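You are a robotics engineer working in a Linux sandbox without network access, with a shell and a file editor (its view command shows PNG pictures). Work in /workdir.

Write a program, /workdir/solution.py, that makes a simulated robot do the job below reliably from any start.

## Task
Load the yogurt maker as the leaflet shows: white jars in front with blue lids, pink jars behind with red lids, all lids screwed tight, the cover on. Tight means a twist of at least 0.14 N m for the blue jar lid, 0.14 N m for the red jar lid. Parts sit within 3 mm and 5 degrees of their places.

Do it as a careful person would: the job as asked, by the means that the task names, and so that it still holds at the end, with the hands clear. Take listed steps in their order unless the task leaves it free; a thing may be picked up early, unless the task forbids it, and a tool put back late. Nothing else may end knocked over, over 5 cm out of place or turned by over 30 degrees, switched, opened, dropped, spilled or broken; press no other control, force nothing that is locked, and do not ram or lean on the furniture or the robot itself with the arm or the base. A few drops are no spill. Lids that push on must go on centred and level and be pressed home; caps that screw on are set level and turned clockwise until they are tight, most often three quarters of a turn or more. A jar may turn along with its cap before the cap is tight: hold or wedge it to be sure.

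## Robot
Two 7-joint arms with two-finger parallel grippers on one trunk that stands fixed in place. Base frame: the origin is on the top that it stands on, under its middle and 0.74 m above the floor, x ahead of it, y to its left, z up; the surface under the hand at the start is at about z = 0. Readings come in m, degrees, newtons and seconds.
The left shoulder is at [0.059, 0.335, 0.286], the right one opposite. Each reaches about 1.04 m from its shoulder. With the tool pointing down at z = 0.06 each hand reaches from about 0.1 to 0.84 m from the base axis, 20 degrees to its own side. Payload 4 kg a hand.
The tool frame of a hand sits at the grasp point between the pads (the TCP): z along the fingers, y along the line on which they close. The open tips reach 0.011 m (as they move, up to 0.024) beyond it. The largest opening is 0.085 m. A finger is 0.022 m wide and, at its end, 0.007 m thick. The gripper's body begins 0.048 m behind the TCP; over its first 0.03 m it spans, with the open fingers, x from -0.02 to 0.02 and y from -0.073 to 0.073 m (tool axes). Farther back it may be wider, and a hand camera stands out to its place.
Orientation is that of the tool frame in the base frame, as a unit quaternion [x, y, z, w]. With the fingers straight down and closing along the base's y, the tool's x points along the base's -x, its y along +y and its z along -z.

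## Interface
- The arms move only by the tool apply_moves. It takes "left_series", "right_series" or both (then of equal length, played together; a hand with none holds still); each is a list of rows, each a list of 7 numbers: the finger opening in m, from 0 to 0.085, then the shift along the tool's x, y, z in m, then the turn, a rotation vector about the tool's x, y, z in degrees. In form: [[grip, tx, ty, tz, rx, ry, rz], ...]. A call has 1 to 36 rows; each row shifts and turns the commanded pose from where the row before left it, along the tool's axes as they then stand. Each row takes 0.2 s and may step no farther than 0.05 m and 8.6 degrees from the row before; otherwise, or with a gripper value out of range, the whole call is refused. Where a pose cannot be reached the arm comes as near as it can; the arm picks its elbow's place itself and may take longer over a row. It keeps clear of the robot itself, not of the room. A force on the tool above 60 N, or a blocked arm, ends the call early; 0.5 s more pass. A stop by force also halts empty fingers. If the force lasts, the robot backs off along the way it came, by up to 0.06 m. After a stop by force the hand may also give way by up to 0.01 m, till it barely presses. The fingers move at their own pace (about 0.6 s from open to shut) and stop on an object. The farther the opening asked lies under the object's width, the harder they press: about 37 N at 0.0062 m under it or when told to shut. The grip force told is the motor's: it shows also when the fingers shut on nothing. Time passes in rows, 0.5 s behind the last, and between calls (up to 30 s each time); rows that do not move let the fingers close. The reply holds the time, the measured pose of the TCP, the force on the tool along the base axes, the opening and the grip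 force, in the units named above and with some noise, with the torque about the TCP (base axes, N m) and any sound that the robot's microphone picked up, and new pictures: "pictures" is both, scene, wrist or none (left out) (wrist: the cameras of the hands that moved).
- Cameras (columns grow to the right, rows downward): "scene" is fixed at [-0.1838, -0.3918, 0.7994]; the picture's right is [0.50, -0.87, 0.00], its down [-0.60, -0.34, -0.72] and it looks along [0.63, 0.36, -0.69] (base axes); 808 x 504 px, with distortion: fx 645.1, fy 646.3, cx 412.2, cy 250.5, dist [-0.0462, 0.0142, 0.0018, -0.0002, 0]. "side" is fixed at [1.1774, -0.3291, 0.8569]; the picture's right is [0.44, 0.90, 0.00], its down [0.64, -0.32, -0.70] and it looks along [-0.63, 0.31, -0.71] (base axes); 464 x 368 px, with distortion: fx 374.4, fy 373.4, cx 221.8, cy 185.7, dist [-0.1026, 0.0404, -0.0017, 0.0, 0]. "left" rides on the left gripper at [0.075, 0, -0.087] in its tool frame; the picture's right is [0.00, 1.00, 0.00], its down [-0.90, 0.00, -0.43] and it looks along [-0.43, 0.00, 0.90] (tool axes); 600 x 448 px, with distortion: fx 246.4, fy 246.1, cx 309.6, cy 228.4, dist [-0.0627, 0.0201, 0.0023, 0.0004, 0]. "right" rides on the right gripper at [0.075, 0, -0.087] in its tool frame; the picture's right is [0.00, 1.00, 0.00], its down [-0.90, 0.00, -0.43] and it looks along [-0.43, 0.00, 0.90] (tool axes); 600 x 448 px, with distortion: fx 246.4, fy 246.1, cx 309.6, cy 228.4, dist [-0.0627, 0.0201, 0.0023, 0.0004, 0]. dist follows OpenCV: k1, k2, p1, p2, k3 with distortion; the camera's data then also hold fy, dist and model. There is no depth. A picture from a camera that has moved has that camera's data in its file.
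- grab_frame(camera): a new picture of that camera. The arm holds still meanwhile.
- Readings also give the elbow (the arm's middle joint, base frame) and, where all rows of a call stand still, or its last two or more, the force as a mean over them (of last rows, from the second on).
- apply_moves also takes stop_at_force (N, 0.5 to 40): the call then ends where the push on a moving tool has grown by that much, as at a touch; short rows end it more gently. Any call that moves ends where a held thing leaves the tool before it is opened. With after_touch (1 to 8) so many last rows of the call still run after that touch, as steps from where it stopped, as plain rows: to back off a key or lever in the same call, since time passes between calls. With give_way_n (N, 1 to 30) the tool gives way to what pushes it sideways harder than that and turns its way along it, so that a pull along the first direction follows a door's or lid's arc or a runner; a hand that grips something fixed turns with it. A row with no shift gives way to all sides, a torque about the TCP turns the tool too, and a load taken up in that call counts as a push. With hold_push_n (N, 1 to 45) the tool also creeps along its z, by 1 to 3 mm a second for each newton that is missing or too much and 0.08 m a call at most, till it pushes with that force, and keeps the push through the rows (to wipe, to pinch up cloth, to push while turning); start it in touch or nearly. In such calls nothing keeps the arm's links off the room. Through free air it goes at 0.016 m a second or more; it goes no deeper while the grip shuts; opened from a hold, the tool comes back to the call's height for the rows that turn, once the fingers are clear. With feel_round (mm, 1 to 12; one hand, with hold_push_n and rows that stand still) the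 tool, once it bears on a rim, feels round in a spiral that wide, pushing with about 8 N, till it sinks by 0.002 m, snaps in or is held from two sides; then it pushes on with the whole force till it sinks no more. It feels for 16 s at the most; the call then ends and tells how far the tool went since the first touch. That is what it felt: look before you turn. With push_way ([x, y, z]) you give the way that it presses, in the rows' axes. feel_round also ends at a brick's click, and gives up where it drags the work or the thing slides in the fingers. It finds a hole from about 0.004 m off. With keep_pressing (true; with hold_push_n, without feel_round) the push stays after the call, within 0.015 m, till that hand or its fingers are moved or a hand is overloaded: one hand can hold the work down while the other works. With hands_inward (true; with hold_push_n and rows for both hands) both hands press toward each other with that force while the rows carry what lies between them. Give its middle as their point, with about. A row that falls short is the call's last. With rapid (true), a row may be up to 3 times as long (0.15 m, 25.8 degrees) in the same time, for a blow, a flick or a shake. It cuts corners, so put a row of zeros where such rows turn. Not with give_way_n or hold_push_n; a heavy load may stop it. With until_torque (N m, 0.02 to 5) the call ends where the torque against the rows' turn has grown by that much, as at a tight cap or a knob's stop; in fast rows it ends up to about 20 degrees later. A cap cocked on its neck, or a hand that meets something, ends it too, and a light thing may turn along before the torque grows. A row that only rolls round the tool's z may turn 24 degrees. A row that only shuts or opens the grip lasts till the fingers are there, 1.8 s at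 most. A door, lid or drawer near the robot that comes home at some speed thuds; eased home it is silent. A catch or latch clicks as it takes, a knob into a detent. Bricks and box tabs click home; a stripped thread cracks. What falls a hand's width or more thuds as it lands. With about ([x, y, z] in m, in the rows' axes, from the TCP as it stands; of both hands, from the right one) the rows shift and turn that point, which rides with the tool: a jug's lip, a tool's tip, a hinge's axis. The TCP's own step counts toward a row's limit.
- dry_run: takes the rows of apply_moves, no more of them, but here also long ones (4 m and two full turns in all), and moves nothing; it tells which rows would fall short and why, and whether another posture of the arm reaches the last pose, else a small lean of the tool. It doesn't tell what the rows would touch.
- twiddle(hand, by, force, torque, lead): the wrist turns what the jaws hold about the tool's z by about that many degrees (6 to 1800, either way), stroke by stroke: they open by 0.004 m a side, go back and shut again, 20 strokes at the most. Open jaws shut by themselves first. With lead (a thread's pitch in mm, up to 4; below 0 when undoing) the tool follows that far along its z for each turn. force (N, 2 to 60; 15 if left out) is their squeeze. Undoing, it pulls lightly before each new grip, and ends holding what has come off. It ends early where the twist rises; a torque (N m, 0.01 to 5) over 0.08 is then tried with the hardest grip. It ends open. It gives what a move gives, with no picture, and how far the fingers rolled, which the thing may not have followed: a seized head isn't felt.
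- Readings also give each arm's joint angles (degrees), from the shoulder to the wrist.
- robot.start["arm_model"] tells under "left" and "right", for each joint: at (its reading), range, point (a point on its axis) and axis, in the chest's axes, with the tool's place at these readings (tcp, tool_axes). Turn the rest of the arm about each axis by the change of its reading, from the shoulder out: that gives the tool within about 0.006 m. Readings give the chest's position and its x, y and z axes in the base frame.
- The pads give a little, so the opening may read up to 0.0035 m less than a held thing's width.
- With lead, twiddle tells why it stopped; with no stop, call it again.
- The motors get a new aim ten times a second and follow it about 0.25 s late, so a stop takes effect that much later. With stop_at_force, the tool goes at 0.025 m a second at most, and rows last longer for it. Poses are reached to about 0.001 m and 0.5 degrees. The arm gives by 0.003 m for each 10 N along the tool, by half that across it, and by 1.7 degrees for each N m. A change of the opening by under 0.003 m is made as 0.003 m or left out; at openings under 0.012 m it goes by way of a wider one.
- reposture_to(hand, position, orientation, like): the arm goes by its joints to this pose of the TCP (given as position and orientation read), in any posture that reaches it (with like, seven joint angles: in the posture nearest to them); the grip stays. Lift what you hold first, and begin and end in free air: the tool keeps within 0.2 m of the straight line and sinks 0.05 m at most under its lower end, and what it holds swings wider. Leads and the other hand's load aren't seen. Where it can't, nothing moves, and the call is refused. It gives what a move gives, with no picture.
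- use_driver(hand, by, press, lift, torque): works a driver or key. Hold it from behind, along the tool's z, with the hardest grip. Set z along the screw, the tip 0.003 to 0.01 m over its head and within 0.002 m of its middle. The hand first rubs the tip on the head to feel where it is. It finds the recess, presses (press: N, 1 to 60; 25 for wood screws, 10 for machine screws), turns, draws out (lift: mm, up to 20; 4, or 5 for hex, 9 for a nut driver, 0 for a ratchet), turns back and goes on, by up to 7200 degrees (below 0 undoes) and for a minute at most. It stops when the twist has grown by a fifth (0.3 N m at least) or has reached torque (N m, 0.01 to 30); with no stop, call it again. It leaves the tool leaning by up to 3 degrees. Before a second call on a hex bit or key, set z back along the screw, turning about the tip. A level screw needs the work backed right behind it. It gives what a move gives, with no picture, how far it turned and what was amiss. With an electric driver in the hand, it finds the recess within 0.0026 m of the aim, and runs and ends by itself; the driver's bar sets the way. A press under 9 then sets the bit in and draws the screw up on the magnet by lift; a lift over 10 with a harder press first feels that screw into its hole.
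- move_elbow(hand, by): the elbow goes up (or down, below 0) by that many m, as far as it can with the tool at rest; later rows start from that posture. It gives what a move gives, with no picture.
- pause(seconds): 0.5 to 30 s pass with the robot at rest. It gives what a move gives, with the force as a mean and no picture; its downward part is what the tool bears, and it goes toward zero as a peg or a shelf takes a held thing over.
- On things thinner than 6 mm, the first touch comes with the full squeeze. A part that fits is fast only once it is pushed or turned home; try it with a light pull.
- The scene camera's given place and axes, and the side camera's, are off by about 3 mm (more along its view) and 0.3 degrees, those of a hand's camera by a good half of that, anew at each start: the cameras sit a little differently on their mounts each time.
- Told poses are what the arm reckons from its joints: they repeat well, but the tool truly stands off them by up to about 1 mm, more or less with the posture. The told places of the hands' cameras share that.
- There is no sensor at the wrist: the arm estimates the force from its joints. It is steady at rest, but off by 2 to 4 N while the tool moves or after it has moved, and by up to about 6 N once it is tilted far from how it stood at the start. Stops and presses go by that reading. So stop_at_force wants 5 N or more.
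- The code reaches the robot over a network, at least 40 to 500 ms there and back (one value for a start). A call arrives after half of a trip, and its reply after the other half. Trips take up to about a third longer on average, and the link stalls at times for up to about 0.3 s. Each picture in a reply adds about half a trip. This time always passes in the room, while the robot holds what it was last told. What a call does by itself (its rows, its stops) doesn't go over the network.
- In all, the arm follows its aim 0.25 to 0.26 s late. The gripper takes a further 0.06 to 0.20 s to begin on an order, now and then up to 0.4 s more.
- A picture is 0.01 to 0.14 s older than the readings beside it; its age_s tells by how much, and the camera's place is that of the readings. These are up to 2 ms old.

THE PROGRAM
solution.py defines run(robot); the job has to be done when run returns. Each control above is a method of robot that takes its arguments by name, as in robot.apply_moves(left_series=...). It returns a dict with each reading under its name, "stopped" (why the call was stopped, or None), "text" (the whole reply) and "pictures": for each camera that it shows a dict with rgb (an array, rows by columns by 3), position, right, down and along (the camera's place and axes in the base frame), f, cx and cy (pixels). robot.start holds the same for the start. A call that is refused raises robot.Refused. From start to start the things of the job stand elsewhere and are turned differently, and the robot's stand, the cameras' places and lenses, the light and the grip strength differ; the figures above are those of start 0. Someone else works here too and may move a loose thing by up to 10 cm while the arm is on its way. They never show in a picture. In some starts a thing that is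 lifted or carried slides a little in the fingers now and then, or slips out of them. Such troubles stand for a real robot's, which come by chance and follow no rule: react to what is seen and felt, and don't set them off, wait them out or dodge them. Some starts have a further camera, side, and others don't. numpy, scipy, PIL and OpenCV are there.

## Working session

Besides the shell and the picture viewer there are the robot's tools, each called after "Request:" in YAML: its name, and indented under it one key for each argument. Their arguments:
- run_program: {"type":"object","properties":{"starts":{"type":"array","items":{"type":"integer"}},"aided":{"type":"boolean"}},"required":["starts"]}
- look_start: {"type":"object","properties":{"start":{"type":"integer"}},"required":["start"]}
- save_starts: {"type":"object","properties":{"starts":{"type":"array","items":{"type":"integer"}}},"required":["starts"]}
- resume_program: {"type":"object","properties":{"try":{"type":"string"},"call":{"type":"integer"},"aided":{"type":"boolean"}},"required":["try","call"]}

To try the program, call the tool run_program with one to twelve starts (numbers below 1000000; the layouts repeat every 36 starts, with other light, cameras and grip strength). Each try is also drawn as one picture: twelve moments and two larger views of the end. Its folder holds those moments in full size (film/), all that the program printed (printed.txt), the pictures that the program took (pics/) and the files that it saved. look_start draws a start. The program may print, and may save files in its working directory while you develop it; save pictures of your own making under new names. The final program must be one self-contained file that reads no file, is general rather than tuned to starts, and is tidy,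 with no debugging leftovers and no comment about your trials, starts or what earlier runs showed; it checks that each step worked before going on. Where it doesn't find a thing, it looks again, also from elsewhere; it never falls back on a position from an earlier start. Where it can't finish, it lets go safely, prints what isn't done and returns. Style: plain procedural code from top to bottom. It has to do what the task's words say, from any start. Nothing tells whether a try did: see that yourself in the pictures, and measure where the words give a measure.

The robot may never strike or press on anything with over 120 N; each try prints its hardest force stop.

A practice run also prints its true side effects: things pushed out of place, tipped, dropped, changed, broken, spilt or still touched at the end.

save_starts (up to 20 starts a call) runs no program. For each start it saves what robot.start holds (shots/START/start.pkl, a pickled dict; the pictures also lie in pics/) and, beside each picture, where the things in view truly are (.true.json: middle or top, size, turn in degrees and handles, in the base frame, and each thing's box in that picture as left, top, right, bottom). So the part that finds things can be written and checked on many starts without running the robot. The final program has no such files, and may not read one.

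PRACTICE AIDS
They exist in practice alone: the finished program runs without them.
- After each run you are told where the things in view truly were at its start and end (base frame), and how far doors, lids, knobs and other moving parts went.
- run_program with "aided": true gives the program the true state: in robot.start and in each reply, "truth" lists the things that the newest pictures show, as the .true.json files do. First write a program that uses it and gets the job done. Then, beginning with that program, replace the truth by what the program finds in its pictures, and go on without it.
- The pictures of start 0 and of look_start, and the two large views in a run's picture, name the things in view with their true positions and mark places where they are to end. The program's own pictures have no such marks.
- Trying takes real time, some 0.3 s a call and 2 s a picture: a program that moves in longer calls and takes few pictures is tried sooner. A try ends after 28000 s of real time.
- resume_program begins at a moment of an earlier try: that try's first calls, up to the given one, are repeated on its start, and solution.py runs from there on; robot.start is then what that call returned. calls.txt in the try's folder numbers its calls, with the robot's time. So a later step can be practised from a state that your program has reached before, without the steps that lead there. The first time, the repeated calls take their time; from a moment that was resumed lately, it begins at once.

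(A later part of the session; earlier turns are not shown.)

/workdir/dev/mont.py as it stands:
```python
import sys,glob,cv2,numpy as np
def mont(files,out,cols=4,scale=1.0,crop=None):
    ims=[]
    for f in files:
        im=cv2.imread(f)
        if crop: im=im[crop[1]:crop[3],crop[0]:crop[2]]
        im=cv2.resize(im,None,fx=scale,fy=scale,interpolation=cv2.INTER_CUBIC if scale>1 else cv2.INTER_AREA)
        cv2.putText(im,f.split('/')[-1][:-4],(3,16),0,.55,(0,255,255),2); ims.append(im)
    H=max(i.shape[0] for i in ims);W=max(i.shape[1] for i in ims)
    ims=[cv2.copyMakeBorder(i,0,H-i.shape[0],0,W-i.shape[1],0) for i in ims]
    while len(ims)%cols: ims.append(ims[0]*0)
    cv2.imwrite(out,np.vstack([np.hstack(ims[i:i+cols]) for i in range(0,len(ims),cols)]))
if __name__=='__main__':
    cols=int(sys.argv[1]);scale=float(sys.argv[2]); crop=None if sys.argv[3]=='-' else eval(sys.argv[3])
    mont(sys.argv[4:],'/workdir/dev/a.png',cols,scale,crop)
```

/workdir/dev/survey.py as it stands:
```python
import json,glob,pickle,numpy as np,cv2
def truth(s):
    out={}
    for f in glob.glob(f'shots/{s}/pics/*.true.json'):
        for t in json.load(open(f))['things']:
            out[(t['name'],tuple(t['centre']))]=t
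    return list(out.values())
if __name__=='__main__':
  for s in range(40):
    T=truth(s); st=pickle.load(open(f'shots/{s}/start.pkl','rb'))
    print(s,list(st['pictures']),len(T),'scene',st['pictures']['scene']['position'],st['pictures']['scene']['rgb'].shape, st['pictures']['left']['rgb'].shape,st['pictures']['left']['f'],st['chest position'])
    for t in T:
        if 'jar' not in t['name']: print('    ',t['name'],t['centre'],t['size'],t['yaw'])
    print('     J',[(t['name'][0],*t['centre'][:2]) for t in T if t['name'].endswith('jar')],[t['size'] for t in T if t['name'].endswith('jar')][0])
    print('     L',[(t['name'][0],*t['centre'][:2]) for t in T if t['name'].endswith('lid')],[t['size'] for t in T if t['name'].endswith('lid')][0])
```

```bash
cd /workdir; cat dev/mock.py; cat dev/showlog.py; ls runs/015_start29 runs/015_start29/pics | head -90; ls shots/2 shots/2/pics
```

```text
"""Kinematic stand-in for the robot: checks the planning on all layouts."""
import sys,pickle,time,io,contextlib,importlib.util; sys.path.insert(0,'/workdir/dev')
import numpy as np
from scipy.spatial.transform import Rotation as Rot
from survey import truth
spec=importlib.util.spec_from_file_location('sol',sys.argv[1]); sol=importlib.util.module_from_spec(spec); spec.loader.exec_module(sol)
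class Mock:
    class Refused(Exception): pass
    def __init__(s,n):
        s.start=pickle.load(open(f'/workdir/shots/{n}/start.pkl','rb')); s.T=truth(n); s.start['truth']=s.T
        s.q={h:np.array(s.start[h+'_joint angles']) for h in sol.HANDS}; s.g={h:.085 for h in sol.HANDS}; s.t=0; s.tq=0; s.calls=0; s.pics=0; s.rep=0; s.maxey=0; s.roll=0
    def read(s,stopped=None):
        r=dict(stopped=stopped,time=round(s.t,1),text='')
        for h in sol.HANDS:
            pts,ax,R=sol.forward(h,s.q[h]); r[h+'_position']=pts[-1]; r[h+'_orientation']=Rot.from_matrix(R).as_quat(); r[h+'_joint angles']=np.round(s.q[h],1).tolist()
            r[h+'_grip_width']={.044:.054,.046:.055,0:.012}.get(s.g[h],s.g[h]); r[h+'_wrist_force']=[0,0,0]; r[h+'_torque']=[0,0,s.tq]; r[h+'_elbow']=np.round(pts[3],3)
        return r
    def apply_moves(s,left_series=None,right_series=None,**k):
        s.calls+=1; s.tq=0
        for h,rows in(('left',left_series),('right',right_series)):
            if not rows: continue
            assert 1<=len(rows)<=36
            pts,ax,R=sol.forward(h,s.q[h]); p=pts[-1]
            for row in rows:
                row=np.array(row); s.g[h]=row[0]
                assert np.linalg.norm(row[1:4])<=.05 and (np.linalg.norm(row[4:])<=8.6 or (not row[1:6].any() and abs(row[6])<=24)),row
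                n=3 if abs(row[6])>9 else 1
                for _ in range(n):
                    p=p+R@row[1:4]/n; R=R@Rot.from_rotvec(row[4:]/n,degrees=True).as_matrix()
                    pose=np.r_[p,sol.heading_of(R),np.degrees(np.arctan2(R[2,0],-R[2,2]))]
                    s.q[h]=sol.track(h,s.q[h],pose[None])[0]
                pts=sol.forward(h,s.q[h])[0]
                if h=='left': s.maxey=max(s.maxey,pts[3,1]*(s.t>10))
                if sol.joint_room(h,s.q[h])<0 or np.linalg.norm(pts[-1]-p)>.003: print('!!! LIMIT',h,np.round(s.q[h]),np.round(p,3))
                s.t+=max(.2,np.linalg.norm(row[1:4])/.025*('stop_at_force' in k))
                if 'hold_push_n' in k: s.roll+=row[6]
        if 'hold_push_n' in k and s.roll>450: s.tq=.25; s.roll=0
        s.t+=.8; return s.read()
    def reposture_to(s,hand,position,orientation,like):
        R=Rot.from_quat(orientation).as_matrix(); pose=np.r_[position,sol.heading_of(R),np.degrees(np.arctan2(R[2,0],-R[2,2]))]
        s.q[hand]=sol.track(hand,np.array(like),np.array([pose,pose]))[-1]; s.t+=2; s.rep+=1; s.calls+=1; return s.read()
    def grab_frame(s,camera): s.pics+=1; return dict(truth=[])
_travel=sol.travel
def travel(hand,goal):
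    ok=_travel(hand,goal)
    if not ok:
        S=sol.S
        print('WHY',hand,'from',np.round(sol.pose_now(hand),3),np.round(sol.joints_now(hand)),'to',np.round(goal,3),np.round(sol.elbow_up(hand,goal)),file=sys.stderr)
        for k,w in enumerate(sol.ways(hand,goal)):
            if k not in (0,1,2,8,10,16): continue
            q=np.vstack([sol.joints_now(hand),sol.track(hand,sol.joints_now(hand),w)]); room=sol.joint_room(hand,q); ob=sol.obstacles(hand)
            near=sol.gaps(hand,q,np.vstack([sol.pose_now(hand),w]),S['opening'][hand],ob); bad=near-np.minimum(.004,near[0]-.002); i,j=np.unravel_index(bad.argmin(),bad.shape)
            out=sol.forward(hand,q)[0][:,[1,3,5],1]*np.sign(S['arms'][hand]['shoulder'][1]); eo=out[:,1]-out[:,[0,2]].max(1)
            print('   ',k,'reach %.3f'%np.linalg.norm(sol.wrist_offset(hand,w),axis=1).max(),'room %.0f@%d/%d'%(room.min(),room.argmin(),len(w)),np.round(q[room.argmin()]),'end',np.round(q[-1]),'eo %.3f'%eo.max(),'gap %.3f@%d ob%d'%(near[i,j],i,j),np.round(ob[j,:3],2),file=sys.stderr)
    return ok
sol.travel=travel
starts=[int(a) for a in sys.argv[2:]] or range(36)
for n in starts:
    m=Mock(n); t=time.time(); out=io.StringIO()
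    with contextlib.redirect_stdout(out): sol.run(m)
    o=out.getvalue()
    if len(starts)==1: print(o)
    plans=[l.split('cost')[1].split()[:4] for l in o.split('\n') if 'cost' in l and not l.startswith(' ')]
    print(n,'cpu %.0f sim %.0f calls %d pics %d rep %d ey %.2f'%(time.time()-t,m.t,m.calls,m.pics,m.rep,m.maxey),' '.join(f'{p[1][0]}{p[3]}:{p[0]}' for p in plans),[l for l in o.split('\n') if 'Not done' in l or '!!!' in l or 'no way' in l][:3],flush=True)
import sys,pickle,numpy as np
from scipy.spatial.transform import Rotation as Rot
L=pickle.load(open(sys.argv[1]+'/log.pkl','rb'))['log']
a,b=int(sys.argv[2]),int(sys.argv[3]); watch=sys.argv[4] if len(sys.argv)>4 else None
for i in range(a,min(b+1,len(L))):
    e=L[i]; r=e['reply']; k=e['args']
    h='left' if 'left_series' in k else 'right' if 'right_series' in k else k.get('hand') or k.get('camera')
    s=f"{i} {e['name'][:6]} {h}"
    if h and h+'_position' in r:
        R=Rot.from_quat(r[h+'_orientation']).as_matrix()
        rows=k.get(h+'_series',[[0]])
        s+=f" n{len(rows)} g{rows[0][0]} t{r['time']:.1f} p{np.round(r[h+'_position'],4).tolist()} h{np.degrees(np.arctan2(R[0,1],-R[1,1])):.1f} pi{np.degrees(np.arctan2(R[2,0],-R[2,2])):.1f} ro{np.degrees(np.arcsin(R[2,1])):.1f} F{r[h+'_wrist_force']} T{r[h+'_torque']} w{r[h+'_grip_width']} {({a:b for a,b in k.items() if 'series' not in a and a not in('position','orientation','like','hand')}) or ''} {(r['stopped'] or '')[:70]}"
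    if watch and r.get('truth') and r['cams']:
        s+=' '+str([(t['centre'],t['yaw'],t['tilt']) for t in r['truth'] if watch in t['name']])
    print(s)
runs/015_start29:
calls.txt
film
film.png
log.pkl
pics
printed.txt
solution.py

runs/015_start29/pics:
000_left.json
000_left.png
000_right.json
000_right.png
000_scene.json
000_scene.png
000_side.json
000_side.png
005_right.json
005_right.png
007_right.json
007_right.png
009_right.json
009_right.png
012_left.json
012_left.png
014_left.json
014_left.png
016_left.json
016_left.png
019_left.json
019_left.png
021_left.json
021_left.png
025_left.json
025_left.png
029_right.json
029_right.png
032_right.json
032_right.png
034_right.json
034_right.png
042_left.json
042_left.png
047_right.json
047_right.png
057_right.json
057_right.png
063_right.json
063_right.png
065_right.json
065_right.png
074_right.json
074_right.png
081_right.json
081_right.png
085_left.json
085_left.png
093_left.json
093_left.png
100_left.json
100_left.png
103_left.json
103_left.png
111_left.json
111_left.png
119_left.json
119_left.png
131_right.json
131_right.png
138_right.json
138_right.png
147_right.json
147_right.png
151_right.json
151_right.png
159_right.json
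159_right.png
165_right.json
165_right.png
173_right.json
173_right.png
181_right.json
181_right.png
187_left.json
187_left.png
194_left.json
194_left.png
200_left.json
200_left.png
shots/2:
pics
start.pkl

shots/2/pics:
000_left.json
000_left.png
000_left.true.json
000_right.json
000_right.png
000_right.true.json
000_scene.json
000_scene.png
000_scene.true.json
000_side.json
000_side.png
000_side.true.json
```

```bash
cd /workdir; ls runs/015_start35/pics/*.png | head -24; python3 dev/mont.py 3 1.0 - $(ls runs/015_start35/pics/*.png | head -18 | grep -v scene | grep -v side | head -12)
```

```text
runs/015_start35/pics/000_left.png
runs/015_start35/pics/000_right.png
runs/015_start35/pics/000_scene.png
runs/015_start35/pics/000_side.png
runs/015_start35/pics/004_right.png
runs/015_start35/pics/006_right.png
runs/015_start35/pics/008_right.png
runs/015_start35/pics/011_left.png
runs/015_start35/pics/013_left.png
runs/015_start35/pics/015_left.png
runs/015_start35/pics/018_left.png
runs/015_start35/pics/020_left.png
runs/015_start35/pics/023_left.png
runs/015_start35/pics/028_right.png
runs/015_start35/pics/032_right.png
runs/015_start35/pics/035_right.png
runs/015_start35/pics/040_left.png
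runs/015_start35/pics/043_left.png
runs/015_start35/pics/051_left.png
runs/015_start35/pics/060_left.png
runs/015_start35/pics/062_left.png
runs/015_start35/pics/071_left.png
runs/015_start35/pics/079_left.png
runs/015_start35/pics/083_right.png
```

View /workdir/dev/a.png

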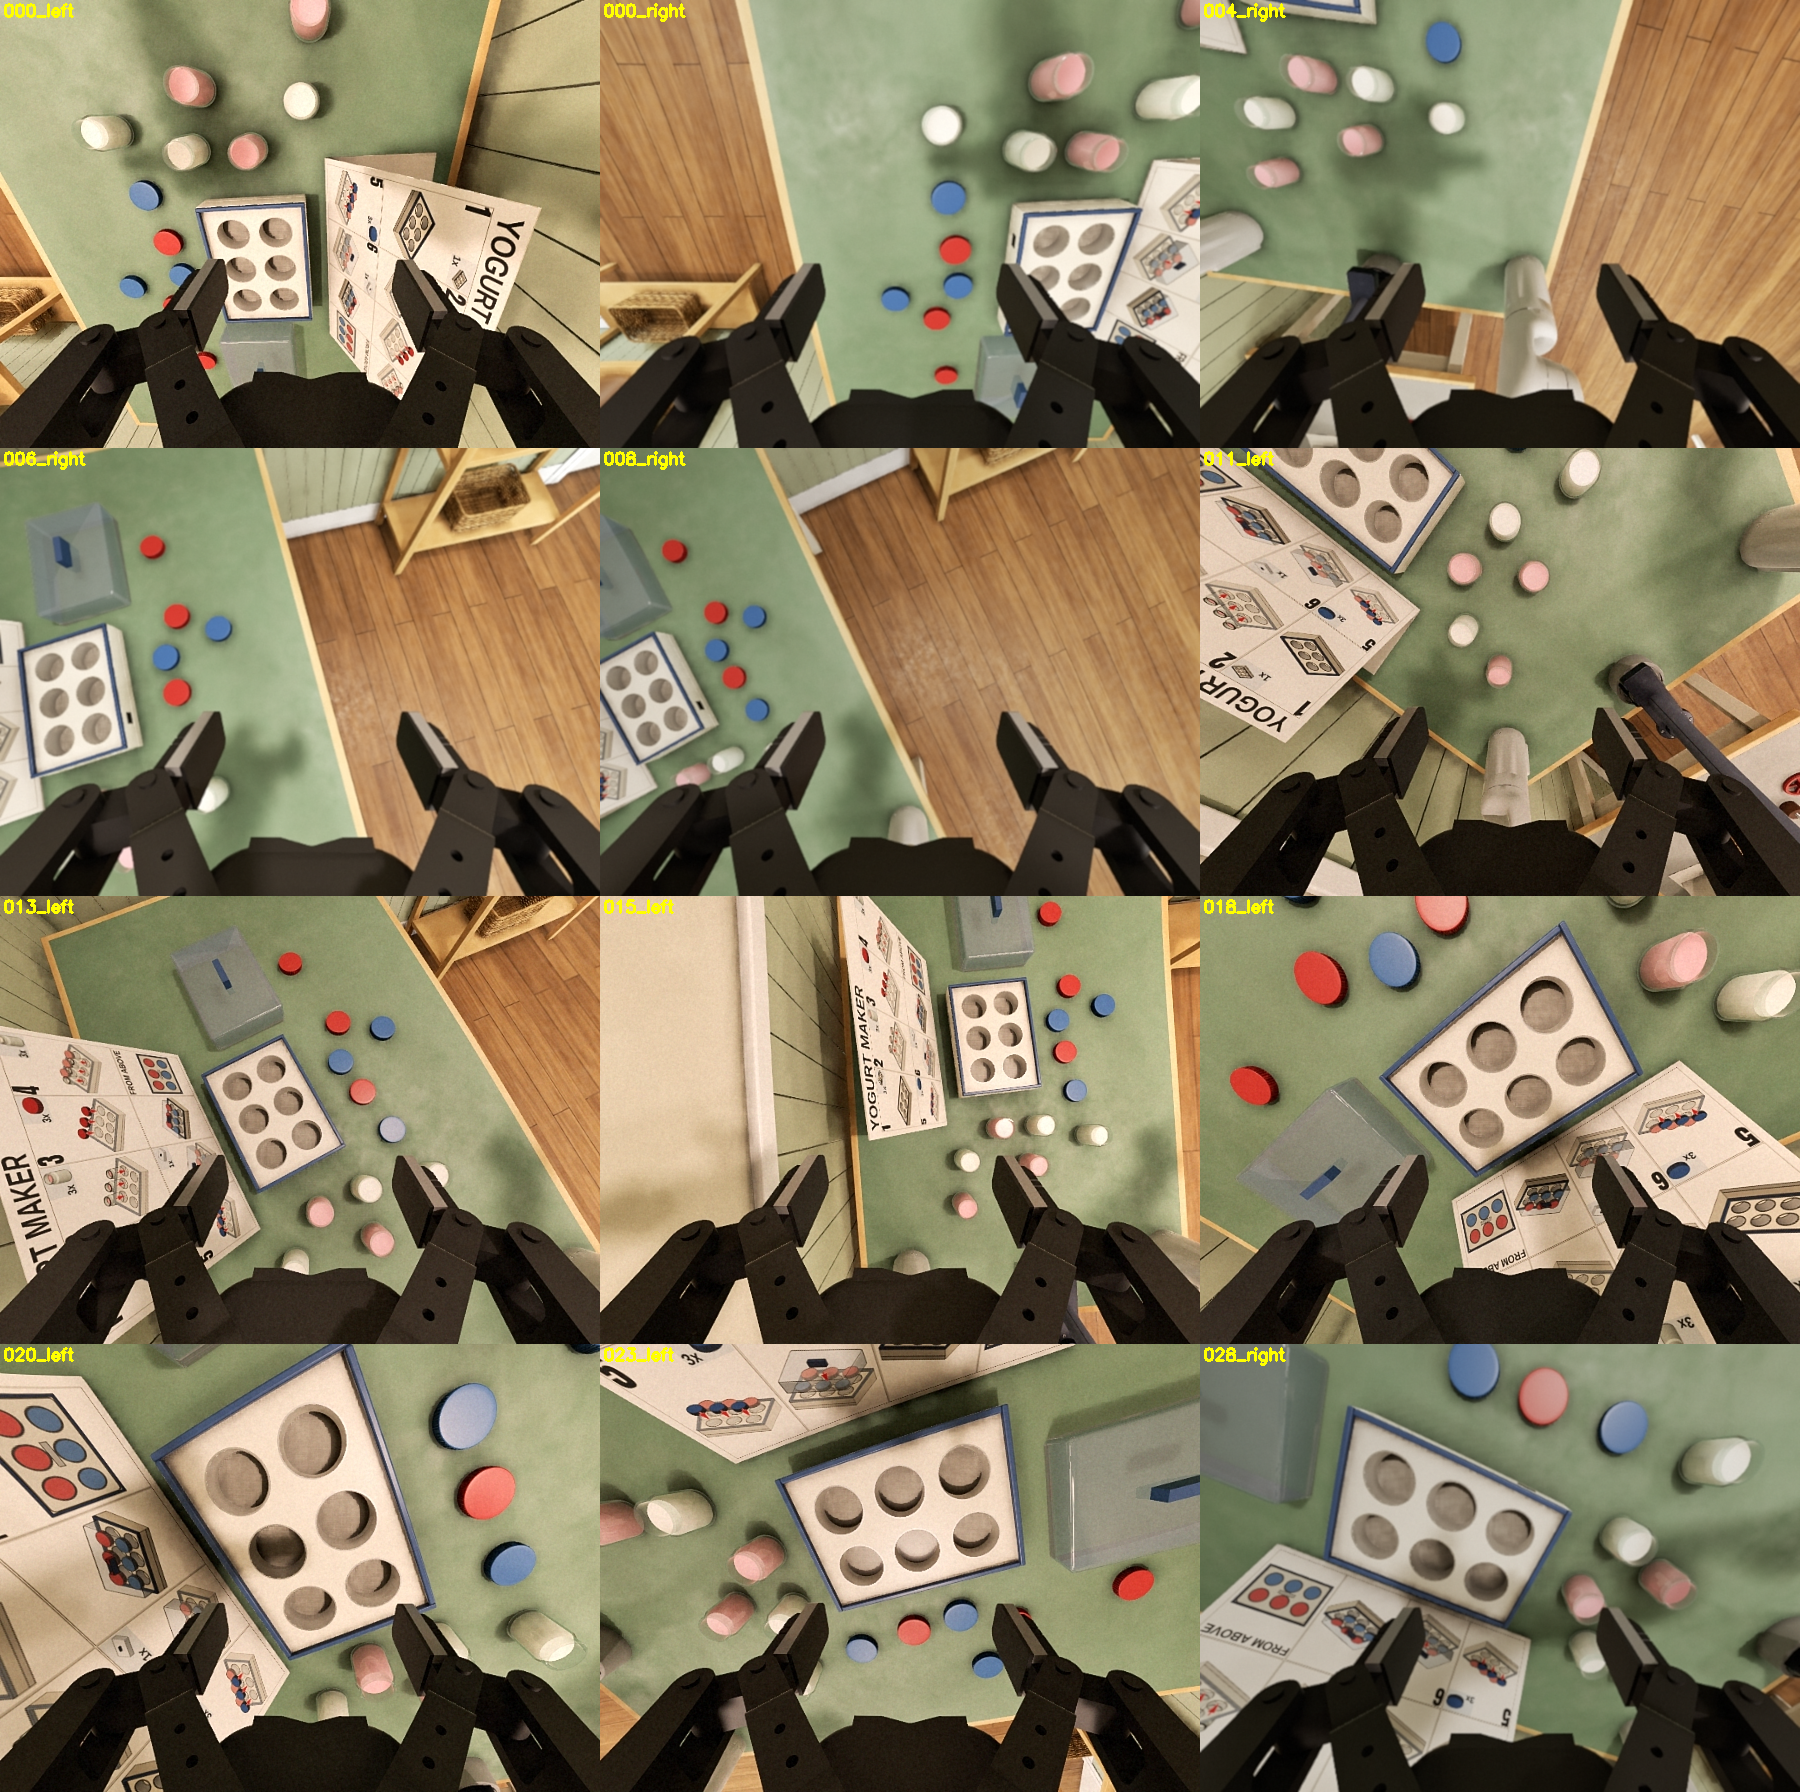

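```bash
cd /workdir; python3 dev/mont.py 3 1.0 - $(ls runs/015_start35/pics/*.png | tail -n +15 | head -15); cp dev/a.png dev/b.png;  python3 dev/mont.py 3 1.0 - $(ls runs/015_start29/pics/*.png | tail -n 15)
```

```text
(no output)
```

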